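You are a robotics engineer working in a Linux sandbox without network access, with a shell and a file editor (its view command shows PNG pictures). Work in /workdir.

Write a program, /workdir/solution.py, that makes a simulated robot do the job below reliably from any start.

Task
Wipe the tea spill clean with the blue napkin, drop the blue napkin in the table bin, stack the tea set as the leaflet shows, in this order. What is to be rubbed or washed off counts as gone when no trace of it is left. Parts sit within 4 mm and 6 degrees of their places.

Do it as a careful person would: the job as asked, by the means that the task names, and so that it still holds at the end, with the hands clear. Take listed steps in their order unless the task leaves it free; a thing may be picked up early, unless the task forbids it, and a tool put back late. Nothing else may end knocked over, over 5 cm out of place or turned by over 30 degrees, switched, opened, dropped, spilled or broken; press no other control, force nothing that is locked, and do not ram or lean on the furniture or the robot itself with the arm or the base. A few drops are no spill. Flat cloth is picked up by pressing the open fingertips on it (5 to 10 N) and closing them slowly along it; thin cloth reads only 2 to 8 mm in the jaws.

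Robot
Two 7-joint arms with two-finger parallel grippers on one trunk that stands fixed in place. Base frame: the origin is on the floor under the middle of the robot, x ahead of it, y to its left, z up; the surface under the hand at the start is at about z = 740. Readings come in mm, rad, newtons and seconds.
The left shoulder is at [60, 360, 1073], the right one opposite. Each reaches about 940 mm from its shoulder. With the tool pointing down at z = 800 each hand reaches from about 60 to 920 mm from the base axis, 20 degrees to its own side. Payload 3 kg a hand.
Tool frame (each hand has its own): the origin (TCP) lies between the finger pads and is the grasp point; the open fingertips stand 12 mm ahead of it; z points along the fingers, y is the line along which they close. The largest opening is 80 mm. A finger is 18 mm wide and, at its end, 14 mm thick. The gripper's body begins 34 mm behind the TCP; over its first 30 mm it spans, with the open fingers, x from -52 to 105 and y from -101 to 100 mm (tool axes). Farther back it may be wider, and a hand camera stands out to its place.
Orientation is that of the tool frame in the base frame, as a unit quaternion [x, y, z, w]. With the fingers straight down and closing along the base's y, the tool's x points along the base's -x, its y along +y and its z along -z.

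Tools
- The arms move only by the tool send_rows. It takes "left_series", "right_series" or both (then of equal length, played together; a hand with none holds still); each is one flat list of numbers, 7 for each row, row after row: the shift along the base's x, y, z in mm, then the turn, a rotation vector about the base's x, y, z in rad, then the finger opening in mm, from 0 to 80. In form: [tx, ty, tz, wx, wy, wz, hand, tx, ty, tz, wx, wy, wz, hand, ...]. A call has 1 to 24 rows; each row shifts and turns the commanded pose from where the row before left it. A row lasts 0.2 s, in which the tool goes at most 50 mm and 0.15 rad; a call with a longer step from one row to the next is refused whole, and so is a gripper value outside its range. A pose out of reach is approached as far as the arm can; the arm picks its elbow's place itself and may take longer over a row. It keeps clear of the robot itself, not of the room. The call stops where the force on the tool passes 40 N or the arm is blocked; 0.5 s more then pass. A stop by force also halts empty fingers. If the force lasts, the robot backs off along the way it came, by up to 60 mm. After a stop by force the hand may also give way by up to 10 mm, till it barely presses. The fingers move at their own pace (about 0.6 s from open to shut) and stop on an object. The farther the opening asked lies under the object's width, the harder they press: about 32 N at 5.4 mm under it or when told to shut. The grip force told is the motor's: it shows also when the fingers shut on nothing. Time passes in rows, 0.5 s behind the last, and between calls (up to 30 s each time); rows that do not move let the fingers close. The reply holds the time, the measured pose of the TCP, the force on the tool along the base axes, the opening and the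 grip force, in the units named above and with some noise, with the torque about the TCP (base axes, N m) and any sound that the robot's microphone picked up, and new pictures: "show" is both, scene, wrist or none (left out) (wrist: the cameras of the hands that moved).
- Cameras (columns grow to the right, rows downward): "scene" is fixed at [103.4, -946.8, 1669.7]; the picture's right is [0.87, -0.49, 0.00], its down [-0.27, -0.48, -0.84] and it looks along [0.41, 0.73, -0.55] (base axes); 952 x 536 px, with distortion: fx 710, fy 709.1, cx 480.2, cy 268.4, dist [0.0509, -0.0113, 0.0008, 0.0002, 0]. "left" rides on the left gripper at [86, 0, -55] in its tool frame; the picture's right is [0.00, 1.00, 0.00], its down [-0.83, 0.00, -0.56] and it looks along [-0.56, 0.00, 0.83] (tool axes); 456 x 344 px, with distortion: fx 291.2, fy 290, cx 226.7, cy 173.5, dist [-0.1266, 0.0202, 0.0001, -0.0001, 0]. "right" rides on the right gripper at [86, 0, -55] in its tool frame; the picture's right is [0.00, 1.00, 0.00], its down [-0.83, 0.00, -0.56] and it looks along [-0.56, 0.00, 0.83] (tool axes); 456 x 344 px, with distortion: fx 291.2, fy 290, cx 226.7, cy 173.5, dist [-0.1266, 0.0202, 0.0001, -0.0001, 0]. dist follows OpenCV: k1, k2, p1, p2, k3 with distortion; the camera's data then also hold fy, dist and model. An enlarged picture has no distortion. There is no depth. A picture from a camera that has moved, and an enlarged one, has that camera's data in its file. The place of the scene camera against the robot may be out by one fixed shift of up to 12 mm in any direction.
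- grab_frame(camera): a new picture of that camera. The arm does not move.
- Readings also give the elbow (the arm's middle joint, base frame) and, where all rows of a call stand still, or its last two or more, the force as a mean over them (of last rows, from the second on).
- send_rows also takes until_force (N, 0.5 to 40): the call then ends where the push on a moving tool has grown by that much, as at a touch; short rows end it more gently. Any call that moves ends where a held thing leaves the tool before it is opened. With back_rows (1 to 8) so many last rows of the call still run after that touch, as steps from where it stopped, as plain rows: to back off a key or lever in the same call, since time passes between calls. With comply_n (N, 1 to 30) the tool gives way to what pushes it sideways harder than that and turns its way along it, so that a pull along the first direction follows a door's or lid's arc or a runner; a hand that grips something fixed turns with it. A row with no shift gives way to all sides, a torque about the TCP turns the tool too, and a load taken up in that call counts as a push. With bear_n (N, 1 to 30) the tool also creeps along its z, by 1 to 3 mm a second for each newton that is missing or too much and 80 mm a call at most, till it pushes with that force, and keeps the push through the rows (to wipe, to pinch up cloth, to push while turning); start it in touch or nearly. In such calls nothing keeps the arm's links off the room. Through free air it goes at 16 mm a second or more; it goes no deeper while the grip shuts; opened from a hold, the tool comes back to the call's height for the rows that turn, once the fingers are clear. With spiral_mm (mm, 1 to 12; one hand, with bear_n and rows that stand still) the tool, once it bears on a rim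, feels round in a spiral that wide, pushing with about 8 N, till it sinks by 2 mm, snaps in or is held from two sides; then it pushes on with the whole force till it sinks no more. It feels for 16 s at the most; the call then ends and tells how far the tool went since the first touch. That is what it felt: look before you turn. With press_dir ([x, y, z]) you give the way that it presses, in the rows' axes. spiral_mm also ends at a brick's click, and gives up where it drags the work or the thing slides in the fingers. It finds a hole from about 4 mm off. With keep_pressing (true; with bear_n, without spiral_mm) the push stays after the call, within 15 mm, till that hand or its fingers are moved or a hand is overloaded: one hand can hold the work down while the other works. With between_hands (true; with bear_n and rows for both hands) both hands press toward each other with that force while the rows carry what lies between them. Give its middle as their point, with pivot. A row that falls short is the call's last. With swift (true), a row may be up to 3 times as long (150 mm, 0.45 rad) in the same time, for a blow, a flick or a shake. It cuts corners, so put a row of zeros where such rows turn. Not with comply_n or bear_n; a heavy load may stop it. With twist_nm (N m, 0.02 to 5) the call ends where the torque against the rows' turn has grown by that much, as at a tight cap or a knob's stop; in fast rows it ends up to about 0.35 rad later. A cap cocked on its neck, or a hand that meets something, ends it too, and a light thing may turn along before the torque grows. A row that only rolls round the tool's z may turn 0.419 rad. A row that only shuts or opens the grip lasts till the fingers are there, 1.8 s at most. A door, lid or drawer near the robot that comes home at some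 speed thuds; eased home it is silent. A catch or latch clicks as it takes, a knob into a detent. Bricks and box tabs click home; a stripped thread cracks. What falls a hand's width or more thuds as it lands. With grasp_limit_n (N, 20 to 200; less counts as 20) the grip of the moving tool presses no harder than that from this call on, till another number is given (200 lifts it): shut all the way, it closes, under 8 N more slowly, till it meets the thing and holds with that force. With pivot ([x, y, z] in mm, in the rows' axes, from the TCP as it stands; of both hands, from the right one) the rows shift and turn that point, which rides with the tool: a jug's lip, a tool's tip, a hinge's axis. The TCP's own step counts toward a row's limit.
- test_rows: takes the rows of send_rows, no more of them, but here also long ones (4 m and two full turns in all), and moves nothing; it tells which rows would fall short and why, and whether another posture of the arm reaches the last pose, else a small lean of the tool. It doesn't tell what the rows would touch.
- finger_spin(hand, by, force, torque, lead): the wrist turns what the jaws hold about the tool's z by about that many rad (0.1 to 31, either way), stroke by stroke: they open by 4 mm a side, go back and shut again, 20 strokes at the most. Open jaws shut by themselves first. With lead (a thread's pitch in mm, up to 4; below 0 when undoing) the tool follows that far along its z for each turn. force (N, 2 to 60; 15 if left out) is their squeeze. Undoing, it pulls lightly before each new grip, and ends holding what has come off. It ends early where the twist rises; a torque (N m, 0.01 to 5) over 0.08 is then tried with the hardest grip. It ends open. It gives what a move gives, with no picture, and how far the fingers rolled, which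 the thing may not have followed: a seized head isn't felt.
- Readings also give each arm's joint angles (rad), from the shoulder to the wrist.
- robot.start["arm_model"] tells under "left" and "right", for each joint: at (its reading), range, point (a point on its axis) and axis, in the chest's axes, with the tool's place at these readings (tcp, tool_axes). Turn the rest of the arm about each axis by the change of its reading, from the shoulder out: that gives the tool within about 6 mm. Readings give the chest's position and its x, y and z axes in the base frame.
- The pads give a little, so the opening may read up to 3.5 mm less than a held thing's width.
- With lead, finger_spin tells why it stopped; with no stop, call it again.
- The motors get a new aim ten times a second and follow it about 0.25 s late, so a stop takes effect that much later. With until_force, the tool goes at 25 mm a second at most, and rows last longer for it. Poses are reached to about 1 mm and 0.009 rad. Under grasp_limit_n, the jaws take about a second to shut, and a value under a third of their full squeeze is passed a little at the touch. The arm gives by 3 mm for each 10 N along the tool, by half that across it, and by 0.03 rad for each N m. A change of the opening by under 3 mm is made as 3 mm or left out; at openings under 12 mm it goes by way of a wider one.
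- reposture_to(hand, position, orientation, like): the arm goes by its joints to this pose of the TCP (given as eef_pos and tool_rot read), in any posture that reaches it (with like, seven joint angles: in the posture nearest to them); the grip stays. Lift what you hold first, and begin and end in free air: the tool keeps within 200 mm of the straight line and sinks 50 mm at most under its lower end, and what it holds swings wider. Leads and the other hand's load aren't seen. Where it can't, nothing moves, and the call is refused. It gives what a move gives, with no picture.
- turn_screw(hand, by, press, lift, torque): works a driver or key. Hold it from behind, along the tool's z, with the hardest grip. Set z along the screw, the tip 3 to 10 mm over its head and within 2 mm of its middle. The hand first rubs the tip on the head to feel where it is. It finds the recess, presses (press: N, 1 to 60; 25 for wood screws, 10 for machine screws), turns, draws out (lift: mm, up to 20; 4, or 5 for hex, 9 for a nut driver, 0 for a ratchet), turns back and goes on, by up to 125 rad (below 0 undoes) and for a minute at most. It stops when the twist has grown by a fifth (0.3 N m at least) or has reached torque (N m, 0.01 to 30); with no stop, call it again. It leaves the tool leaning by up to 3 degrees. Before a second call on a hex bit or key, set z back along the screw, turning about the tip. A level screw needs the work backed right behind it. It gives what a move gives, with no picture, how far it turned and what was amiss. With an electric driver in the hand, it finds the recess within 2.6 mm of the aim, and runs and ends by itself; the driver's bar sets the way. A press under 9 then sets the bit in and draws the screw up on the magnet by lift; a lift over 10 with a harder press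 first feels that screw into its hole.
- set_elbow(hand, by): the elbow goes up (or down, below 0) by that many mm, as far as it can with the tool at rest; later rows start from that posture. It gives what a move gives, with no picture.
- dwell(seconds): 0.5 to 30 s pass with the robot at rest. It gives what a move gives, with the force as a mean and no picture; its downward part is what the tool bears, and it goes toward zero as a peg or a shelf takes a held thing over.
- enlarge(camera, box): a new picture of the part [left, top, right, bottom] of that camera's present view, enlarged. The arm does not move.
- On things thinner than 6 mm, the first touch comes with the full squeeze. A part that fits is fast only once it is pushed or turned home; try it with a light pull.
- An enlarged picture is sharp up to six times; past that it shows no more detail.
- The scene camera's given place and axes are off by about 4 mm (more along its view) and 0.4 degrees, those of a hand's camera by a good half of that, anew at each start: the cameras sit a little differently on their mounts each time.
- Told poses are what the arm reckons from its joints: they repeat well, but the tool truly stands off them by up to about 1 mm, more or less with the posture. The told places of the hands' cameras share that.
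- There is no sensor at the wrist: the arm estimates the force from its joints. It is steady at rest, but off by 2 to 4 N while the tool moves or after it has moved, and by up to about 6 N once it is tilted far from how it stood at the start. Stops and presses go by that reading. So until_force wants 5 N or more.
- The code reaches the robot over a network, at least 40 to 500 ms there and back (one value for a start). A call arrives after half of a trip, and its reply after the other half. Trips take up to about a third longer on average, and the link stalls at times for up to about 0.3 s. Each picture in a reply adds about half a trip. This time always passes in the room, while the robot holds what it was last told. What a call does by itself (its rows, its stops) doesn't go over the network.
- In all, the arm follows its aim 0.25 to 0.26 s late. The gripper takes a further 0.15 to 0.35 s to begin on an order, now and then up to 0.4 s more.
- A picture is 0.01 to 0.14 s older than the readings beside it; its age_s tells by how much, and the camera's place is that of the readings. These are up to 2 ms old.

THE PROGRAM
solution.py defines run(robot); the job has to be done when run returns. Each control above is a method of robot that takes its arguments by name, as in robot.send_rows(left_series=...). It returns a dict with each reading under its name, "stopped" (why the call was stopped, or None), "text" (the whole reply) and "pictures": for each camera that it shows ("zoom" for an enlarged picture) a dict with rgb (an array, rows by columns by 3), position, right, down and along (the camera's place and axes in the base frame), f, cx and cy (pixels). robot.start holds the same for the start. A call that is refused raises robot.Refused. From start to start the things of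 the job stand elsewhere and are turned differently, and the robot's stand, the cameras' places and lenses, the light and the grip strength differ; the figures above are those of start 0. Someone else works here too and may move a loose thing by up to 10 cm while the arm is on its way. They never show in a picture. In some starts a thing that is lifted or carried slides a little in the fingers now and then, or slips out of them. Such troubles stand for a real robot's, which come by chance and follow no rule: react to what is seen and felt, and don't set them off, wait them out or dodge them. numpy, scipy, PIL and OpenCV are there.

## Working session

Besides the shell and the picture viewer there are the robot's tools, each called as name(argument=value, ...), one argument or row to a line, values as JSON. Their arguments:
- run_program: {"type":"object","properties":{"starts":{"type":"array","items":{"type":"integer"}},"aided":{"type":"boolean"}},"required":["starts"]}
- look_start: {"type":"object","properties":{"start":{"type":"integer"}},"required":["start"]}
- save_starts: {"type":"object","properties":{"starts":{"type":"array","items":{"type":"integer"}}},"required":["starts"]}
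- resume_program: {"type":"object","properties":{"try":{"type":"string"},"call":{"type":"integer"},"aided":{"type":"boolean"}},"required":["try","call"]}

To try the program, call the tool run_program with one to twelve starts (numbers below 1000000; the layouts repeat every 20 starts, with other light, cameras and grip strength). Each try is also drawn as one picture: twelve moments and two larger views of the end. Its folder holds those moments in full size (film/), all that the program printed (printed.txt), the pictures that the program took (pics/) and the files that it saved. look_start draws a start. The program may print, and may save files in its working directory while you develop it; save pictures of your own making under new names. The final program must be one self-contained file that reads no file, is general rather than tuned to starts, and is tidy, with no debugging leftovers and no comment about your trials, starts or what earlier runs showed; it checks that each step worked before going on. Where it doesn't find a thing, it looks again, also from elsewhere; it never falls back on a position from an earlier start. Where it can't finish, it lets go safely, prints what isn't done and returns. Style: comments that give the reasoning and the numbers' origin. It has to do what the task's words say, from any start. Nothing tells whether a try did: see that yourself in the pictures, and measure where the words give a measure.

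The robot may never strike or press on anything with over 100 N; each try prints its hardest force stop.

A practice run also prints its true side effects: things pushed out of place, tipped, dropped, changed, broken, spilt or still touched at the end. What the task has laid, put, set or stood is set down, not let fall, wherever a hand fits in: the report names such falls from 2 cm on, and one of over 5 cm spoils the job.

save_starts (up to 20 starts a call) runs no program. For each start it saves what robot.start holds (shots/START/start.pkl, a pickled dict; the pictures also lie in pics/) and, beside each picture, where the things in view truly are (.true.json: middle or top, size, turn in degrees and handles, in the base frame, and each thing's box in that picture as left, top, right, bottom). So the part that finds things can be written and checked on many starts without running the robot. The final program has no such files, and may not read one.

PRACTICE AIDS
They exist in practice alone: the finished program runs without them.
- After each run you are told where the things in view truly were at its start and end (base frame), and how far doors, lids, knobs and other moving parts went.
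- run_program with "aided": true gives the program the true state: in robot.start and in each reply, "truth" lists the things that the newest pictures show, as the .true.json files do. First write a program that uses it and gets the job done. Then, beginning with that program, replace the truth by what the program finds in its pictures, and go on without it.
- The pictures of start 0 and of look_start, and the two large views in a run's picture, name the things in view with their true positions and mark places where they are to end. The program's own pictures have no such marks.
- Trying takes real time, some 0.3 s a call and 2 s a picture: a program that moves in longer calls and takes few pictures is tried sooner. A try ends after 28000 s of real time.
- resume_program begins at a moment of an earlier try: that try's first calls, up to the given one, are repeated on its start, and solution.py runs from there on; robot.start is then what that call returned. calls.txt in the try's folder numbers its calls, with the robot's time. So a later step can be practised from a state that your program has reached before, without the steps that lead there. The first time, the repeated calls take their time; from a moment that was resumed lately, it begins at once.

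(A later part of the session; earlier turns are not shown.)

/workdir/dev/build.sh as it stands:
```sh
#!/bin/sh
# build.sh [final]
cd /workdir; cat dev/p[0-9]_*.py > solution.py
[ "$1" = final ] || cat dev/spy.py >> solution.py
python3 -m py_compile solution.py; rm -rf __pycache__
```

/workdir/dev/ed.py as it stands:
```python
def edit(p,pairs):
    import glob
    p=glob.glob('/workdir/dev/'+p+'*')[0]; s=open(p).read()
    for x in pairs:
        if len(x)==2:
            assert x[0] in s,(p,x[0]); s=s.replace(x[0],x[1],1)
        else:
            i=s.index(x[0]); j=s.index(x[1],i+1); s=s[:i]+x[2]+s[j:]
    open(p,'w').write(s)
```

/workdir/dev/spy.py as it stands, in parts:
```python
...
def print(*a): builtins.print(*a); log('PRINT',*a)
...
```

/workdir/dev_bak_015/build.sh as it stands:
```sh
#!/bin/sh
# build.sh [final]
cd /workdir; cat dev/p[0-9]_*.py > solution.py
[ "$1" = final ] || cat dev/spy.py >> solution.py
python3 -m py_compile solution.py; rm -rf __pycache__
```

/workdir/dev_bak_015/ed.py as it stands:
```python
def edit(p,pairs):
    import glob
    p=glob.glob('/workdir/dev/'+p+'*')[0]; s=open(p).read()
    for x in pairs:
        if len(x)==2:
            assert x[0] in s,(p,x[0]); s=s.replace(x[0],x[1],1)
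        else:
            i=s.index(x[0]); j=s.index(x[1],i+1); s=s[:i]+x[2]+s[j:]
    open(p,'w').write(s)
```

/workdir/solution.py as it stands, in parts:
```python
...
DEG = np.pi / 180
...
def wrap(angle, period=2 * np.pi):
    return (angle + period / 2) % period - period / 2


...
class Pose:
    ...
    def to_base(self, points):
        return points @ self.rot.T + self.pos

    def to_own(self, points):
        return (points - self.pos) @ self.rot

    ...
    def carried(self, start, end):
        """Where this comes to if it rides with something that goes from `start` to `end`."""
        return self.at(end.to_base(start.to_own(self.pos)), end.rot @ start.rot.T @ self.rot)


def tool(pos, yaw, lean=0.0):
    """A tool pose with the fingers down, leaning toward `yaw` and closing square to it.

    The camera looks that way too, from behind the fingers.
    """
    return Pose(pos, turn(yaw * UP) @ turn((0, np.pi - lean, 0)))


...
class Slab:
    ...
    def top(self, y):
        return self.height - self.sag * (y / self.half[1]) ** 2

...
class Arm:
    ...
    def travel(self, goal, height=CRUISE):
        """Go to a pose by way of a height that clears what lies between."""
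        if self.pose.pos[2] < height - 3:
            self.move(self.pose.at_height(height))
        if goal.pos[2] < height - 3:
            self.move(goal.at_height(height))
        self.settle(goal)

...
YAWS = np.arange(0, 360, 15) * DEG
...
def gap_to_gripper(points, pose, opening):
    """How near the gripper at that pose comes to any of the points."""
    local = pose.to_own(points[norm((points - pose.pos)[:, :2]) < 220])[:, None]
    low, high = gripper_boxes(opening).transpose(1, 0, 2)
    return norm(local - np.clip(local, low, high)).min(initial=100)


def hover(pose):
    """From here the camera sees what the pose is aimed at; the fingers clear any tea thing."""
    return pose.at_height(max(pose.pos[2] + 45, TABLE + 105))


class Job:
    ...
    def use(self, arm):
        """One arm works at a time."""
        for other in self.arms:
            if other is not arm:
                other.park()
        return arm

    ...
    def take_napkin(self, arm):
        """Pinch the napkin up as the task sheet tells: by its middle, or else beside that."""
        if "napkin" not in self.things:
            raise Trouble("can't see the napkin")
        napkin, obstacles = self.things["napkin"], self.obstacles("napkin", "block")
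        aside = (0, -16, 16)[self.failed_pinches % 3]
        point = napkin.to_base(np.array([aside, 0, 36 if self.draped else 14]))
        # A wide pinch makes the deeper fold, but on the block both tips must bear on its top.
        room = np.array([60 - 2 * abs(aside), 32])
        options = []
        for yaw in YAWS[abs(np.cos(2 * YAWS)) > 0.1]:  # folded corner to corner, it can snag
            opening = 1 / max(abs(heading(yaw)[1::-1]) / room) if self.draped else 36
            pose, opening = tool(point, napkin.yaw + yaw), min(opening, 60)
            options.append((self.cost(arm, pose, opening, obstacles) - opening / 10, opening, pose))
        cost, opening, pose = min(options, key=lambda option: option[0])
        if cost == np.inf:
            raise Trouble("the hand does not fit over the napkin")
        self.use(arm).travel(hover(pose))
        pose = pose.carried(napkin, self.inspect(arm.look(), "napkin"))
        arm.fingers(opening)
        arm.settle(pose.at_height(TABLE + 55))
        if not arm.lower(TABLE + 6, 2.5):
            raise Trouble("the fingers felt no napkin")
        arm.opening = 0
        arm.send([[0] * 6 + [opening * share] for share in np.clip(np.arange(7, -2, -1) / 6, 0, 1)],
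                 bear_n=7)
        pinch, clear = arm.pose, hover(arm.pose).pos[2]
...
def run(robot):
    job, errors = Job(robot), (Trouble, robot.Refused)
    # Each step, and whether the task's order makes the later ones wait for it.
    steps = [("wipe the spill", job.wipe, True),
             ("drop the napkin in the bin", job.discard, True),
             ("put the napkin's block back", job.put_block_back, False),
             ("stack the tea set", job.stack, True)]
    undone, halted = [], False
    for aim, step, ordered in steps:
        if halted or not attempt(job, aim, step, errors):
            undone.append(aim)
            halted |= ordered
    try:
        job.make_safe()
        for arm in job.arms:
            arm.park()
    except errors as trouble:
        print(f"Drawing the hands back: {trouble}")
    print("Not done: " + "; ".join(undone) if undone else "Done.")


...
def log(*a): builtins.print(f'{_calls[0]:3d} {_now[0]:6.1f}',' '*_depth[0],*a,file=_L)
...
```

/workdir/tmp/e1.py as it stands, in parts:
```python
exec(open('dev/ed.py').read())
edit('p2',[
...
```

View /workdir/tmp/a.png

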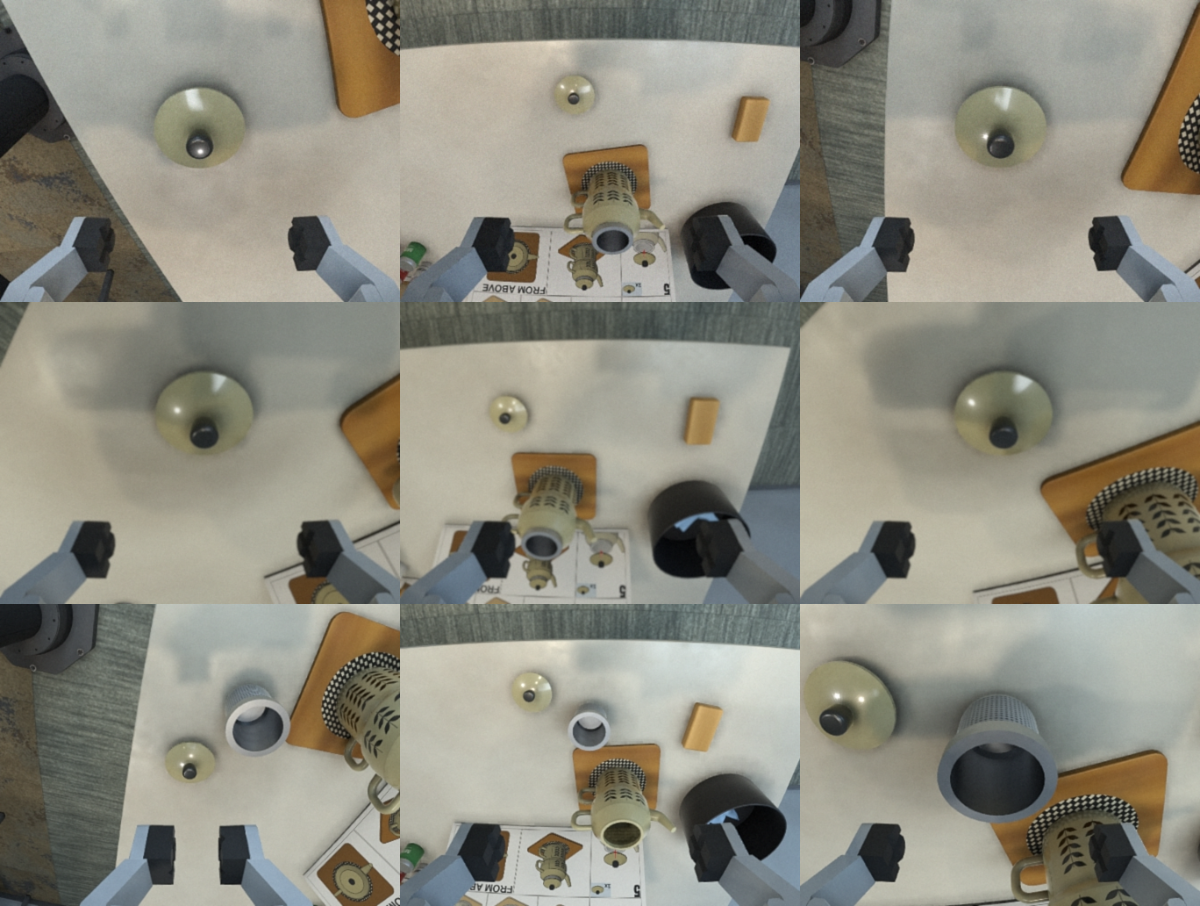

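```bash
cd /workdir && dev/build.sh && python3 - <<'E'
s=open('/workdir/solution.py').read()
s=s.replace("for yaw in YAWS[abs(np.cos(2 * YAWS)) > 0.1]:","for yaw in YAWS[abs(np.cos(2 * YAWS)) > 0.1] if self.failed_pinches or not self.draped else [-45*DEG,135*DEG]:")
s=s.replace("for aim, step, ordered in steps:","for aim, step, ordered in steps[:2]:")
open('/workdir/solution.py','w').write(s)
E
```

```text
(no output)
```

run_program(
  starts=[130,98,81,18,101],
  aided=true,
)

```text
start 130: the program ran to its end; ended at 149 s after 75 calls; force stops 0; side effects: none; picture: runs/032_start130/film.png
truly, at the start (base frame, mm): blue napkin middle [645.0, 365.0, 759.0], its own corners [[590.0, 417.0, 750.0], [590.0, 312.0, 752.0], [700.0, 312.0, 751.0], [700.0, 418.0, 751.0]], 100% lying open; tea spill middle [630.0, 225.0, 740.0], turned 0.0 degrees; square trivet middle [796.0, 151.0, 743.0], turned -94.0 degrees; tea cup middle [602.0, 34.0, 773.0], turned 104.0 degrees; teapot middle [744.0, -144.0, 777.0], turned -126.0 degrees; tea strainer middle [599.0, -112.0, 771.0], turned -22.0 degrees; teapot lid middle [601.0, -214.0, 756.0], turned 173.0 degrees
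truly, at the end (base frame, mm): blue napkin middle [831.0, 367.0, 750.0], its own corners [[787.0, 427.0, 760.0], [789.0, 323.0, 745.0], [886.0, 321.0, 748.0], [873.0, 407.0, 744.0]], 71% lying open; table bin top [841.0, 368.0, 744.0], turned -6.0 degrees; square trivet middle [796.0, 151.0, 743.0], turned -94.0 degrees; teapot middle [744.0, -144.0, 777.0], turned -126.0 degrees; tea strainer middle [599.0, -112.0, 771.0], turned -22.0 degrees; teapot lid middle [601.0, -214.0, 756.0], turned 173.0 degrees; napkin rest middle [645.0, 365.0, 751.0], turned -90.0 degrees
Done.

start 98: the program ran to its end; ended at 196 s after 120 calls; force stops 0; side effects: none; picture: runs/032_start98/film.png
truly, at the start (base frame, mm): blue napkin middle [645.0, 265.0, 759.0], its own corners [[590.0, 317.0, 750.0], [590.0, 212.0, 752.0], [700.0, 212.0, 751.0], [700.0, 318.0, 751.0]], 100% lying open; tea spill middle [630.0, 125.0, 740.0], turned 0.0 degrees; square trivet middle [761.0, -10.0, 743.0], turned -92.0 degrees; tea cup middle [599.0, 5.0, 773.0], turned 125.0 degrees; teapot middle [708.0, -254.0, 777.0], turned 84.0 degrees; tea strainer middle [546.0, -239.0, 771.0], turned 56.0 degrees; teapot lid middle [597.0, -119.0, 756.0], turned -10.0 degrees
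truly, at the end (base frame, mm): blue napkin middle [906.0, 281.0, 750.0], its own corners [[847.0, 251.0, 744.0], [921.0, 226.0, 749.0], [974.0, 303.0, 744.0], [891.0, 338.0, 744.0]], 68% lying open; table bin top [924.0, 274.0, 744.0], turned 5.0 degrees; square trivet middle [761.0, -10.0, 743.0], turned -92.0 degrees; tea cup middle [590.0, -345.0, 773.0], turned 125.0 degrees; teapot middle [708.0, -254.0, 777.0], turned 84.0 degrees; tea strainer middle [546.0, -239.0, 771.0], turned 56.0 degrees; teapot lid middle [597.0, -119.0, 756.0], turned -10.0 degrees
Done.

start 81: the program ran to its end; ended at 198 s after 120 calls; force stops 0; side effects: none; picture: runs/032_start81/film.png
truly, at the start (base frame, mm): blue napkin middle [645.0, 265.0, 759.0], its own corners [[590.0, 317.0, 750.0], [590.0, 212.0, 752.0], [700.0, 212.0, 751.0], [700.0, 318.0, 751.0]], 100% lying open; tea spill middle [630.0, 125.0, 740.0], turned 0.0 degrees; square trivet middle [780.0, 3.0, 743.0], turned -86.0 degrees; tea cup middle [600.0, 9.0, 773.0], turned -44.0 degrees; teapot middle [752.0, -239.0, 777.0], turned 119.0 degrees; tea strainer middle [594.0, -258.0, 771.0], turned 7.0 degrees; teapot lid middle [609.0, -140.0, 756.0], turned -31.0 degrees
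truly, at the end (base frame, mm): blue napkin middle [876.0, 281.0, 751.0], its own corners [[821.0, 281.0, 744.0], [855.0, 227.0, 744.0], [944.0, 266.0, 744.0], [896.0, 336.0, 744.0]], 67% lying open; table bin top [900.0, 274.0, 744.0], turned 5.0 degrees; square trivet middle [780.0, 3.0, 743.0], turned -86.0 degrees; tea cup middle [593.0, -372.0, 773.0], turned -45.0 degrees; teapot middle [752.0, -239.0, 777.0], turned 119.0 degrees; tea strainer middle [594.0, -258.0, 771.0], turned 7.0 degrees; teapot lid middle [609.0, -140.0, 756.0], turned -31.0 degrees
Done.

start 18: the program ran to its end; ended at 301 s after 219 calls; force stops 1, the hardest at 46 N; side effects: none; picture: runs/032_start18/film.png
truly, at the start (base frame, mm): blue napkin middle [645.0, 265.0, 759.0], its own corners [[590.0, 317.0, 750.0], [590.0, 212.0, 752.0], [700.0, 212.0, 751.0], [700.0, 318.0, 751.0]], 100% lying open; tea spill middle [630.0, 125.0, 740.0], turned 0.0 degrees; square trivet middle [761.0, -10.0, 743.0], turned -92.0 degrees; tea cup middle [599.0, 5.0, 773.0], turned 125.0 degrees; teapot middle [708.0, -254.0, 777.0], turned 84.0 degrees; tea strainer middle [546.0, -239.0, 771.0], turned 56.0 degrees; teapot lid middle [597.0, -119.0, 756.0], turned -10.0 degrees
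truly, at the end (base frame, mm): blue napkin middle [639.0, 269.0, 818.0], its own corners [[663.0, 336.0, 843.0], [582.0, 275.0, 811.0], [644.0, 203.0, 793.0], [677.0, 278.0, 779.0]], 56% lying open; tea spill middle [630.0, 125.0, 740.0], turned 0.0 degrees; square trivet middle [761.0, -10.0, 743.0], turned -92.0 degrees; tea cup middle [589.0, -346.0, 773.0], turned 124.0 degrees; teapot middle [708.0, -254.0, 777.0], turned 84.0 degrees; tea strainer middle [546.0, -239.0, 771.0], turned 56.0 degrees; teapot lid middle [597.0, -119.0, 756.0], turned -10.0 degrees
Trying to wipe the spill: the napkin did not come up
Trying to wipe the spill: the napkin is not where it should be
Trying to wipe the spill: the napkin is not where it should be
Trying to wipe the spill: the napkin is not where it should be
Trying to wipe the spill: the napkin is not where it should be
Trying to wipe the spill: the napkin is not where it should be
Not done: wipe the spill; drop the napkin in the bin

start 101: the program ran to its end; ended at 230 s after 120 calls; force stops 0; side effects: none; picture: runs/032_start101/film.png
truly, at the start (base frame, mm): blue napkin middle [645.0, 265.0, 759.0], its own corners [[590.0, 317.0, 750.0], [590.0, 212.0, 752.0], [700.0, 212.0, 751.0], [700.0, 318.0, 751.0]], 100% lying open; tea spill middle [630.0, 125.0, 740.0], turned 0.0 degrees; table bin top [900.0, 274.0, 744.0], turned 5.0 degrees; square trivet middle [780.0, 3.0, 743.0], turned -86.0 degrees; tea cup middle [600.0, 9.0, 773.0], turned -44.0 degrees; teapot middle [752.0, -239.0, 777.0], turned 119.0 degrees; tea strainer middle [594.0, -258.0, 771.0], turned 7.0 degrees; teapot lid middle [609.0, -140.0, 756.0], turned -31.0 degrees
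truly, at the end (base frame, mm): blue napkin middle [882.0, 274.0, 750.0], its own corners [[822.0, 294.0, 744.0], [848.0, 225.0, 744.0], [945.0, 257.0, 744.0], [918.0, 318.0, 744.0]], 69% lying open; table bin top [900.0, 274.0, 744.0], turned 5.0 degrees; square trivet middle [780.0, 3.0, 743.0], turned -86.0 degrees; tea cup middle [593.0, -371.0, 773.0], turned -45.0 degrees; teapot middle [752.0, -239.0, 777.0], turned 119.0 degrees; tea strainer middle [594.0, -258.0, 771.0], turned 7.0 degrees; teapot lid middle [609.0, -140.0, 756.0], turned -31.0 degrees
Done.
```

```bash
cd /workdir; grep -A22 -m1 "take_napkin" runs/032_start18/log.txt | cut -c1-150; for s in 130 98 81 101; do grep -A9 -m1 "take_napkin" runs/032_start$s/log.txt | grep "= *w\|!" | cut -c1-100; done; python3 - <<'E'
import sys; sys.path.insert(0,'/workdir/dev')
import re,pickle,cv2,numpy as np,glob
d='/workdir/runs/032_start18/'
n=re.findall(r'measure #(\d+) napkin',open(d+'log.txt').read())
im=lambda k:cv2.imdecode(pickle.load(open(d+f'shot{int(k):03d}.pkl','rb'))['png'],1)[...,::-1]
last=sorted(glob.glob(d+'shot*.pkl'))[-1][-7:-4]
cv2.imwrite('/workdir/tmp/a.png',np.hstack([im(last),im(int(last)-5)]))
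E
```

```text
 75  101.2   take_napkin left
 79  105.9    measure #16 napkin
 79  105.9     = True napkin[644.8 263.5 739.7] y-179.8 t0.0 sup 0.85 true [645. 265.] z759.0 yaw None tilt None cpu 0.1
 82  110.2    lower 746.00 2.50
 83  113.0     = True [646.3 263.2 775.8] F[-0.4, -2.2, 0.9] cpu 0.0
 84  116.7       truth moved blue napkin [646.0, 265.0, 761.0] -> [647.0, 266.0, 766.0] None None
 85  120.1       truth moved blue napkin [647.0, 266.0, 766.0] -> [646.0, 267.0, 819.0] None None
 87  122.4      ! send_rows stops so far: 1, the hardest at 46 N stopped in row 1 (left hand): the force on the tool passed its limit at 46 N (the rea
 88  123.9      ! send_rows stops so far: 1, the hardest at 46 N
 89  125.4      ! send_rows stops so far: 1, the hardest at 46 N
 90  128.4       truth moved blue napkin [645.0, 268.0, 819.0] -> [641.0, 269.0, 818.0] None None
 90  128.4      ! send_rows stops so far: 1, the hardest at 46 N
 91  129.7      ! send_rows stops so far: 1, the hardest at 46 N
 91  129.7  PRINT Trying to wipe the spill: the napkin did not come up
 91  129.7  make_safe
 92  131.9     ! send_rows stops so far: 1, the hardest at 46 N
 92  131.9  survey
 93  134.1     ! send_rows stops so far: 1, the hardest at 46 N
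 94  134.9     ! send_rows stops so far: 1, the hardest at 46 N
 96  137.5     ! send_rows stops so far: 1, the hardest at 46 N
 97  138.3     ! send_rows stops so far: 1, the hardest at 46 N
 99  140.8     ! send_rows stops so far: 1, the hardest at 46 N
100  141.6     ! send_rows stops so far: 1, the hardest at 46 N
 40   62.6    =  w 1.9 cpu 0.1
 85  119.5    =  w 1.9 cpu 0.1
 85  124.2    =  w 1.8 cpu 0.1
 85  145.8    =  w 2.0 cpu 0.1
```

View /workdir/tmp/a.png

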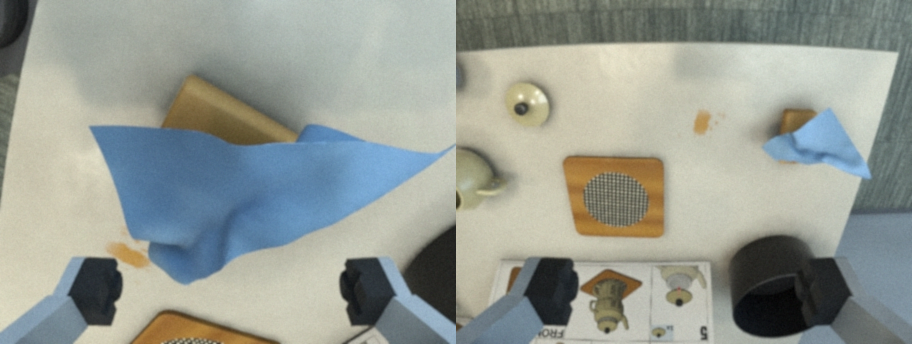

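```bash
cd /workdir && python3 - <<'E'
exec(open('dev/ed.py').read())
edit('p5',[('''        aside = (0, -16, 16)[self''','''        cost, opening, pose = min(options''',
'''        wanted = (0, -16, 16)[self.failed_pinches % 3]
        options = []
        # A wide pinch makes a deep, soft fold. A shallow one, or one from corner to corner, can
        # jam. So where the bin is in the palm's way, the hand rather moves along the block.
        for yaw, aside in product(YAWS[abs(np.cos(2 * YAWS)) > 0.1], range(-16, 17, 4)):
            # Across the block, both tips must bear on its top.
            opening = min(60, 32 / max(abs(np.cos(yaw)), 0.1)) if self.draped else 36
            point = napkin.to_base(np.array([aside, 0, 36 if self.draped else 14]))
            pose = tool(point, napkin.yaw + yaw)
            cost = self.cost(arm, pose, opening, obstacles) + abs(aside - wanted) / 4 - opening / 3
            options.append((cost, opening, pose))
'''),('''tells: by its middle, or else beside that."""''','''tells: by its middle, or beside that if it fails."""''')])
E
awk 'length>100' dev/p[1-5]_*.py
dev/build.sh && python3 - <<'E'
s=open('/workdir/solution.py').read()
s=s.replace("""        self.use(arm).travel(hover(pose))
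        pose = pose.carried(napkin""","""        log('PINCH',opening,round(wrap(pose.yaw-napkin.yaw,np.pi)/DEG),napkin.to_own(pose.pos),round(gap_to_gripper(obstacles,pose,opening)))
        self.use(arm).travel(hover(pose))
        pose = pose.carried(napkin""")
open('/workdir/solution.py','w').write(s)
E
grep -c PINCH solution.py
```

```text
        """Pinch the napkin up as the task sheet tells: by its middle, or beside that if it fails."""
1
```

run_program(
  starts=[130,150,170,190,152,172,192,212,143,148,153,154],
)

```text
start 130: the program ran to its end; ended at 415 s after 215 calls; force stops 0; side effects: none; picture: runs/033_start130/film.png
truly, at the start (base frame, mm): blue napkin middle [645.0, 365.0, 759.0], its own corners [[590.0, 417.0, 750.0], [590.0, 312.0, 752.0], [700.0, 312.0, 751.0], [700.0, 418.0, 751.0]], 100% lying open; tea spill middle [630.0, 225.0, 740.0], turned 0.0 degrees; square trivet middle [796.0, 151.0, 743.0], turned -94.0 degrees; tea cup middle [602.0, 34.0, 773.0], turned 104.0 degrees; teapot middle [744.0, -144.0, 777.0], turned -126.0 degrees; tea strainer middle [599.0, -112.0, 771.0], turned -22.0 degrees; teapot lid middle [601.0, -214.0, 756.0], turned 173.0 degrees
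truly, at the end (base frame, mm): blue napkin middle [840.0, 362.0, 755.0], its own corners [[791.0, 366.0, 758.0], [864.0, 308.0, 774.0], [887.0, 357.0, 757.0], [824.0, 421.0, 769.0]], 49% lying open; square trivet middle [796.0, 151.0, 743.0], turned -94.0 degrees; tea cup middle [795.0, 133.0, 780.0], turned -96.0 degrees; teapot middle [797.0, 152.0, 841.0], turned -95.0 degrees; tea strainer middle [795.0, 150.0, 857.0], turned 3.0 degrees; teapot lid middle [795.0, 150.0, 897.0], turned -161.0 degrees; napkin rest middle [645.0, 365.0, 751.0], turned -90.0 degrees
Done.

start 150: the program ran to its end; ended at 273 s after 169 calls; force stops 0; side effects: blue napkin is still touched; picture: runs/033_start150/film.png
truly, at the start (base frame, mm): blue napkin middle [645.0, 365.0, 759.0], its own corners [[590.0, 417.0, 750.0], [590.0, 312.0, 752.0], [700.0, 312.0, 751.0], [700.0, 418.0, 751.0]], 100% lying open; tea spill middle [630.0, 225.0, 740.0], turned 0.0 degrees; table bin top [841.0, 368.0, 744.0], turned -6.0 degrees; square trivet middle [796.0, 151.0, 743.0], turned -94.0 degrees; tea cup middle [602.0, 34.0, 773.0], turned 104.0 degrees; teapot middle [744.0, -144.0, 777.0], turned -126.0 degrees; tea strainer middle [599.0, -112.0, 771.0], turned -22.0 degrees; teapot lid middle [601.0, -214.0, 756.0], turned 173.0 degrees; table bin middle [841.0, 368.0, 790.0], turned -6.0 degrees; white caddy lid middle [840.0, -430.0, 747.0], turned 0.0 degrees
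truly, at the end (base frame, mm): blue napkin middle [403.0, 482.0, 1060.0], its own corners [[371.0, 440.0, 1057.0], [440.0, 498.0, 1028.0], [404.0, 520.0, 1027.0], [380.0, 471.0, 1108.0]], 35% lying open; table bin top [841.0, 368.0, 744.0], turned -6.0 degrees; square trivet middle [796.0, 151.0, 743.0], turned -94.0 degrees; tea cup middle [602.0, 34.0, 773.0], turned 104.0 degrees; teapot middle [744.0, -144.0, 777.0], turned -126.0 degrees; tea strainer middle [599.0, -112.0, 771.0], turned -22.0 degrees; teapot lid middle [601.0, -214.0, 756.0], turned 173.0 degrees; napkin rest middle [645.0, 365.0, 751.0], turned -90.0 degrees
Trying to drop the napkin in the bin: the napkin is caught on a finger
Trying to drop the napkin in the bin: the hand does not fit over the napkin
Trying to drop the napkin in the bin: the hand does not fit over the napkin
Trying to drop the napkin in the bin: the hand does not fit over the napkin
Trying to drop the napkin in the bin: the hand does not fit over the napkin
Trying to drop the napkin in the bin: the hand does not fit over the napkin
Not done: drop the napkin in the bin; put the napkin's block back; stack the tea set

start 170: the program ran to its end; ended at 375 s after 215 calls; force stops 0; side effects: none; picture: runs/033_start170/film.png
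truly, at the start (base frame, mm): blue napkin middle [645.0, 365.0, 759.0], its own corners [[590.0, 417.0, 750.0], [590.0, 312.0, 752.0], [700.0, 312.0, 751.0], [700.0, 418.0, 751.0]], 100% lying open; tea spill middle [630.0, 225.0, 740.0], turned 0.0 degrees; square trivet middle [796.0, 151.0, 743.0], turned -94.0 degrees; tea cup middle [602.0, 34.0, 773.0], turned 104.0 degrees; teapot middle [744.0, -144.0, 777.0], turned -126.0 degrees; tea strainer middle [599.0, -112.0, 771.0], turned -22.0 degrees; teapot lid middle [601.0, -214.0, 756.0], turned 173.0 degrees; table bin middle [841.0, 368.0, 790.0], turned -6.0 degrees
truly, at the end (base frame, mm): blue napkin middle [863.0, 357.0, 757.0], its own corners [[824.0, 323.0, 752.0], [912.0, 331.0, 779.0], [897.0, 392.0, 752.0], [819.0, 390.0, 784.0]], 48% lying open; square trivet middle [796.0, 151.0, 743.0], turned -94.0 degrees; tea cup middle [795.0, 134.0, 780.0], turned -94.0 degrees; teapot middle [797.0, 152.0, 841.0], turned -94.0 degrees; tea strainer middle [795.0, 150.0, 857.0], turned 4.0 degrees; teapot lid middle [795.0, 150.0, 897.0], turned -161.0 degrees; napkin rest middle [645.0, 365.0, 751.0], turned -90.0 degrees
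Done.

start 190: the program ran to its end; ended at 389 s after 216 calls; force stops 0; side effects: none; picture: runs/033_start190/film.png
truly, at the start (base frame, mm): blue napkin middle [645.0, 365.0, 759.0], its own corners [[590.0, 417.0, 750.0], [590.0, 312.0, 752.0], [700.0, 312.0, 751.0], [700.0, 418.0, 751.0]], 100% lying open; tea spill middle [630.0, 225.0, 740.0], turned 0.0 degrees; square trivet middle [796.0, 151.0, 743.0], turned -94.0 degrees; tea cup middle [602.0, 34.0, 773.0], turned 104.0 degrees; teapot middle [744.0, -144.0, 777.0], turned -126.0 degrees; tea strainer middle [599.0, -112.0, 771.0], turned -22.0 degrees; teapot lid middle [601.0, -214.0, 756.0], turned 173.0 degrees; table bin middle [841.0, 368.0, 790.0], turned -6.0 degrees
truly, at the end (base frame, mm): blue napkin middle [818.0, 337.0, 756.0], its own corners [[775.0, 322.0, 762.0], [863.0, 303.0, 776.0], [858.0, 358.0, 755.0], [779.0, 380.0, 776.0]], 45% lying open; square trivet middle [795.0, 151.0, 743.0], turned -94.0 degrees; tea cup middle [794.0, 133.0, 780.0], turned -94.0 degrees; teapot middle [796.0, 152.0, 841.0], turned -94.0 degrees; tea strainer middle [797.0, 151.0, 857.0], turned 5.0 degrees; teapot lid middle [796.0, 151.0, 897.0], turned -161.0 degrees; napkin rest middle [645.0, 365.0, 751.0], turned -90.0 degrees
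Done.

start 152: the program ran to its end; ended at 430 s after 253 calls; force stops 0; side effects: none; picture: runs/033_start152/film.png
truly, at the start (base frame, mm): blue napkin middle [645.0, 315.0, 759.0], its own corners [[590.0, 367.0, 750.0], [590.0, 262.0, 752.0], [700.0, 262.0, 751.0], [700.0, 368.0, 751.0]], 100% lying open; table bin top [831.0, 321.0, 744.0], turned -1.0 degrees; square trivet middle [785.0, 93.0, 743.0], turned -105.0 degrees; tea cup middle [610.0, 146.0, 773.0], turned -85.0 degrees; teapot middle [739.0, -151.0, 777.0], turned -147.0 degrees; tea strainer middle [580.0, -224.0, 771.0], turned -108.0 degrees; teapot lid middle [635.0, -3.0, 756.0], turned 11.0 degrees; table bin middle [831.0, 321.0, 790.0], turned -1.0 degrees
truly, at the end (base frame, mm): blue napkin middle [836.0, 336.0, 756.0], its own corners [[797.0, 325.0, 766.0], [855.0, 284.0, 764.0], [893.0, 342.0, 749.0], [812.0, 396.0, 774.0]], 53% lying open; table bin top [831.0, 321.0, 744.0], turned -1.0 degrees; square trivet middle [785.0, 93.0, 743.0], turned -105.0 degrees; tea cup middle [781.0, 76.0, 780.0], turned -105.0 degrees; teapot middle [786.0, 95.0, 841.0], turned -105.0 degrees; tea strainer middle [785.0, 93.0, 857.0], turned -78.0 degrees; teapot lid middle [785.0, 93.0, 897.0], turned 26.0 degrees; napkin rest middle [645.0, 315.0, 751.0], turned -90.0 degrees
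Done.

start 172: the program ran to its end; ended at 415 s after 254 calls; force stops 0; side effects: none; picture: runs/033_start172/film.png
truly, at the start (base frame, mm): blue napkin middle [645.0, 315.0, 759.0], its own corners [[590.0, 367.0, 750.0], [590.0, 262.0, 752.0], [700.0, 262.0, 751.0], [700.0, 368.0, 751.0]], 100% lying open; tea spill middle [630.0, 175.0, 740.0], turned 0.0 degrees; table bin top [831.0, 321.0, 744.0], turned -1.0 degrees; square trivet middle [785.0, 93.0, 743.0], turned -105.0 degrees; tea cup middle [610.0, 146.0, 773.0], turned -85.0 degrees; teapot middle [739.0, -151.0, 777.0], turned -147.0 degrees; tea strainer middle [580.0, -224.0, 771.0], turned -108.0 degrees; teapot lid middle [635.0, -3.0, 756.0], turned 11.0 degrees; table bin middle [831.0, 321.0, 790.0], turned -1.0 degrees; leaflet middle [994.0, 0.0, 873.0], turned -90.0 degrees
truly, at the end (base frame, mm): blue napkin middle [840.0, 330.0, 756.0], its own corners [[794.0, 322.0, 753.0], [869.0, 288.0, 774.0], [897.0, 331.0, 747.0], [831.0, 383.0, 789.0]], 48% lying open; square trivet middle [785.0, 93.0, 743.0], turned -105.0 degrees; tea cup middle [781.0, 77.0, 780.0], turned -105.0 degrees; teapot middle [785.0, 96.0, 841.0], turned -105.0 degrees; tea strainer middle [785.0, 94.0, 857.0], turned -78.0 degrees; teapot lid middle [785.0, 93.0, 897.0], turned 26.0 degrees; napkin rest middle [645.0, 315.0, 751.0], turned -90.0 degrees
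Done.

start 192: the program ran to its end; ended at 451 s after 254 calls; force stops 0; side effects: none; picture: runs/033_start192/film.png
truly, at the start (base frame, mm): blue napkin middle [645.0, 315.0, 759.0], its own corners [[590.0, 367.0, 750.0], [590.0, 262.0, 752.0], [700.0, 262.0, 751.0], [700.0, 368.0, 751.0]], 100% lying open; table bin top [831.0, 321.0, 744.0], turned -1.0 degrees; square trivet middle [785.0, 93.0, 743.0], turned -105.0 degrees; tea cup middle [610.0, 146.0, 773.0], turned -85.0 degrees; teapot middle [739.0, -151.0, 777.0], turned -147.0 degrees; tea strainer middle [580.0, -224.0, 771.0], turned -108.0 degrees; teapot lid middle [635.0, -3.0, 756.0], turned 11.0 degrees; table bin middle [831.0, 321.0, 790.0], turned -1.0 degrees
truly, at the end (base frame, mm): blue napkin middle [838.0, 325.0, 754.0], its own corners [[792.0, 323.0, 752.0], [853.0, 276.0, 781.0], [893.0, 322.0, 750.0], [817.0, 384.0, 775.0]], 50% lying open; square trivet middle [785.0, 93.0, 743.0], turned -105.0 degrees; tea cup middle [781.0, 78.0, 780.0], turned -105.0 degrees; teapot middle [786.0, 96.0, 841.0], turned -105.0 degrees; tea strainer middle [786.0, 93.0, 857.0], turned -77.0 degrees; teapot lid middle [787.0, 92.0, 897.0], turned 26.0 degrees; napkin rest middle [645.0, 315.0, 751.0], turned -90.0 degrees
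Done.

start 212: the program ran to its end; ended at 545 s after 276 calls; force stops 0; side effects: none; picture: runs/033_start212/film.png
truly, at the start (base frame, mm): blue napkin middle [645.0, 315.0, 759.0], its own corners [[590.0, 367.0, 750.0], [590.0, 262.0, 752.0], [700.0, 262.0, 751.0], [700.0, 368.0, 751.0]], 100% lying open; table bin top [831.0, 321.0, 744.0], turned -1.0 degrees; square trivet middle [785.0, 93.0, 743.0], turned -105.0 degrees; tea cup middle [610.0, 146.0, 773.0], turned -85.0 degrees; teapot middle [739.0, -151.0, 777.0], turned -147.0 degrees; tea strainer middle [580.0, -224.0, 771.0], turned -108.0 degrees; teapot lid middle [635.0, -3.0, 756.0], turned 11.0 degrees
truly, at the end (base frame, mm): blue napkin middle [842.0, 325.0, 754.0], its own corners [[799.0, 322.0, 757.0], [853.0, 269.0, 760.0], [898.0, 325.0, 752.0], [817.0, 386.0, 764.0]], 51% lying open; square trivet middle [785.0, 93.0, 743.0], turned -105.0 degrees; tea cup middle [781.0, 76.0, 780.0], turned -104.0 degrees; teapot middle [786.0, 95.0, 841.0], turned -104.0 degrees; tea strainer middle [787.0, 93.0, 857.0], turned -77.0 degrees; teapot lid middle [788.0, 93.0, 897.0], turned 27.0 degrees; napkin rest middle [645.0, 315.0, 751.0], turned -90.0 degrees
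Trying to stack the tea set: the teapot is not where it should be
Done.

start 143: the program ran to its end; ended at 427 s after 253 calls; force stops 0; side effects: none; picture: runs/033_start143/film.png
truly, at the start (base frame, mm): blue napkin middle [645.0, 365.0, 759.0], its own corners [[590.0, 417.0, 750.0], [590.0, 312.0, 752.0], [700.0, 312.0, 751.0], [700.0, 418.0, 751.0]], 100% lying open; table bin top [923.0, 371.0, 744.0], turned -7.0 degrees; square trivet middle [785.0, 119.0, 743.0], turned 98.0 degrees; tea cup middle [617.0, 214.0, 773.0], turned 170.0 degrees; teapot middle [731.0, -148.0, 777.0], turned -63.0 degrees; tea strainer middle [597.0, -85.0, 771.0], turned -103.0 degrees; teapot lid middle [616.0, 53.0, 756.0], turned 13.0 degrees
truly, at the end (base frame, mm): blue napkin middle [899.0, 370.0, 752.0], its own corners [[848.0, 339.0, 755.0], [925.0, 327.0, 745.0], [962.0, 398.0, 761.0], [872.0, 418.0, 744.0]], 55% lying open; table bin top [923.0, 371.0, 744.0], turned -7.0 degrees; square trivet middle [785.0, 119.0, 743.0], turned 98.0 degrees; tea cup middle [787.0, 102.0, 780.0], turned -82.0 degrees; teapot middle [785.0, 120.0, 841.0], turned -82.0 degrees; tea strainer middle [784.0, 119.0, 857.0], turned -81.0 degrees; teapot lid middle [785.0, 119.0, 897.0], turned 21.0 degrees; napkin rest middle [645.0, 365.0, 751.0], turned -90.0 degrees
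Done.

start 148: the program ran to its end; ended at 491 s after 289 calls; force stops 0; side effects: none; picture: runs/033_start148/film.png
truly, at the start (base frame, mm): blue napkin middle [645.0, 125.0, 759.0], its own corners [[578.0, 161.0, 750.0], [607.0, 59.0, 752.0], [712.0, 89.0, 751.0], [684.0, 191.0, 751.0]], 100% lying open; table bin top [803.0, 211.0, 744.0], turned 4.0 degrees; square trivet middle [803.0, -81.0, 743.0], turned 81.0 degrees; tea cup middle [619.0, -10.0, 773.0], turned -30.0 degrees; teapot middle [797.0, -300.0, 777.0], turned -27.0 degrees; tea strainer middle [595.0, -352.0, 771.0], turned -80.0 degrees; teapot lid middle [655.0, -147.0, 756.0], turned 7.0 degrees; napkin rest middle [645.0, 125.0, 751.0], turned -74.0 degrees; table bin middle [803.0, 211.0, 790.0], turned 4.0 degrees
truly, at the end (base frame, mm): square trivet middle [803.0, -81.0, 743.0], turned 81.0 degrees; tea cup middle [800.0, -97.0, 780.0], turned -100.0 degrees; teapot middle [803.0, -79.0, 841.0], turned -100.0 degrees; tea strainer middle [803.0, -82.0, 857.0], turned -60.0 degrees; teapot lid middle [804.0, -81.0, 897.0], turned -3.0 degrees
Done.

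start 153: the program ran to its end; ended at 504 s after 288 calls; force stops 0; side effects: none; picture: runs/033_start153/film.png
truly, at the start (base frame, mm): blue napkin middle [615.0, 104.0, 759.0], its own corners [[540.0, 116.0, 750.0], [599.0, 29.0, 752.0], [690.0, 91.0, 751.0], [631.0, 178.0, 751.0]], 100% lying open; table bin top [832.0, 212.0, 744.0], turned -17.0 degrees; square trivet middle [789.0, -3.0, 743.0], turned -92.0 degrees; tea cup middle [614.0, -27.0, 773.0], turned -103.0 degrees; teapot middle [757.0, -323.0, 777.0], turned -80.0 degrees; tea strainer middle [736.0, -140.0, 771.0], turned -162.0 degrees; teapot lid middle [606.0, -193.0, 756.0], turned -26.0 degrees; table bin middle [832.0, 212.0, 790.0], turned -17.0 degrees; napkin rest middle [615.0, 104.0, 751.0], turned -56.0 degrees
truly, at the end (base frame, mm): square trivet middle [789.0, -3.0, 743.0], turned -92.0 degrees; tea cup middle [788.0, -19.0, 780.0], turned -92.0 degrees; teapot middle [788.0, -1.0, 841.0], turned -92.0 degrees; teapot lid middle [787.0, -3.0, 897.0], turned -27.0 degrees
Done.

start 154: the program ran to its end; ended at 602 s after 368 calls; force stops 0; side effects: none; picture: runs/033_start154/film.png
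truly, at the start (base frame, mm): blue napkin middle [656.0, 274.0, 759.0], its own corners [[610.0, 334.0, 750.0], [594.0, 230.0, 752.0], [702.0, 213.0, 751.0], [719.0, 317.0, 751.0]], 100% lying open; tea spill middle [630.0, 225.0, 740.0], turned 0.0 degrees; square trivet middle [773.0, 135.0, 743.0], turned -87.0 degrees; tea cup middle [630.0, 130.0, 773.0], turned 89.0 degrees; teapot middle [704.0, -57.0, 777.0], turned 98.0 degrees; tea strainer middle [802.0, -202.0, 771.0], turned -10.0 degrees; teapot lid middle [598.0, -6.0, 756.0], turned -1.0 degrees
truly, at the end (base frame, mm): blue napkin middle [847.0, 357.0, 755.0], its own corners [[806.0, 330.0, 761.0], [873.0, 340.0, 744.0], [888.0, 379.0, 748.0], [854.0, 387.0, 782.0]], 35% lying open; square trivet middle [795.0, 130.0, 743.0], turned -94.0 degrees; tea cup middle [794.0, 112.0, 780.0], turned -94.0 degrees; teapot middle [796.0, 131.0, 841.0], turned -93.0 degrees; tea strainer middle [795.0, 129.0, 857.0], turned 31.0 degrees; teapot lid middle [794.0, 129.0, 897.0], turned 26.0 degrees
Trying to stack the tea set: the trivet is not where it should be
Done.
```

```bash
cd /workdir; grep -h PINCH runs/033_*/log.txt | cut -c14-70 | tr '\n' ';'; echo; sed -n '/ drop left/,/take_stock/p' runs/033_start150/log.txt | sed 's/  */ /g' | grep -v "^[0-9 .]* \. w 2\.. [23]" | cut -c1-110 | head -50; python3 - <<'E'
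import re,pickle,cv2,numpy as np,glob
d='/workdir/runs/033_start150/'
P=[pickle.load(open(f,'rb')) for f in sorted(glob.glob(d+'shot*.pkl'))]
print([(k,p['cam'][0],round(p['state']['time'])) for k,p in enumerate(P)][8:18])
L=[p for p in P[11:] if p['cam']=='left'][:4]
cv2.imwrite('/workdir/tmp/a.png',np.hstack([cv2.resize(cv2.imdecode(p['png'],1)[...,::-1],(342,258)) for p in L]))
E
```

```text
 PINCH 60 60 [ 0.  0. 36.] 10; PINCH 60 -60 [ 0.  0. 36.] 86; PINCH 60 -75 [ 0.  0. 36.] 34; PINCH 60 60 [ 0.  0. 36.] 11; PINCH 60 60 [12. -0. 36.] 11; PINCH 60 90 [ 0. -0. 36.] 55; PINCH 60 60 [ 0.  0. 36.] 25; PINCH 60 60 [ 0.  0. 36.] 11; PINCH 60 60 [12.  0. 36.] 11; PINCH 60 60 [ 0.  0. 36.] 9; PINCH 60 60 [12.  0. 36.] 11; PINCH 60 60 [12.  0. 36.] 11;
 58 108.4 drop left
 61 119.0 . w 2.3 15.1 z 960.1 F [-0.8, -0.7, 0.0]
 62 119.8 . w 2.3 14.4 z 960.5 F [-1.3, -0.4, -0.4]
 63 122.3 . w 2.3 14.7 z 859.8 F [-0.5, -0.9, 0.3]
 63 122.3 release_napkin left
 63 122.3 let_go left
 68 128.8 PRINT Trying to drop the napkin in the bin: the napkin is caught on a finger
 68 128.8 make_safe
 68 128.8 put_down left
 68 128.8 lay_napkin left [629.9 227.9 740. ]
 68 128.8 free_spots napkin[645.6 362.7 739.4] y0.3 t0.0 [629.9 227.9 740. ] [629.9 227.9 740. ]
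 68 128.8 = [267] cpu 0.1
 68 128.8 put_down left
 68 128.8 lay_napkin left [629.9 227.9 740. ]
 68 128.8 free_spots napkin[645.6 362.7 739.4] y0.3 t0.0 [629.9 227.9 740. ] [629.9 227.9 740. ]
 68 128.8 = [267] cpu 0.0
 68 128.8 let_go left
 72 134.7 survey
 86 152.1 take_stock (#12, #13, #14, #15)
[(8, 'l', 36), (9, 'l', 42), (10, 'r', 108), (11, 'l', 127), (12, 'l', 138), (13, 'l', 142), (14, 'r', 149), (15, 'r', 152), (16, 'l', 161), (17, 'l', 165)]
```

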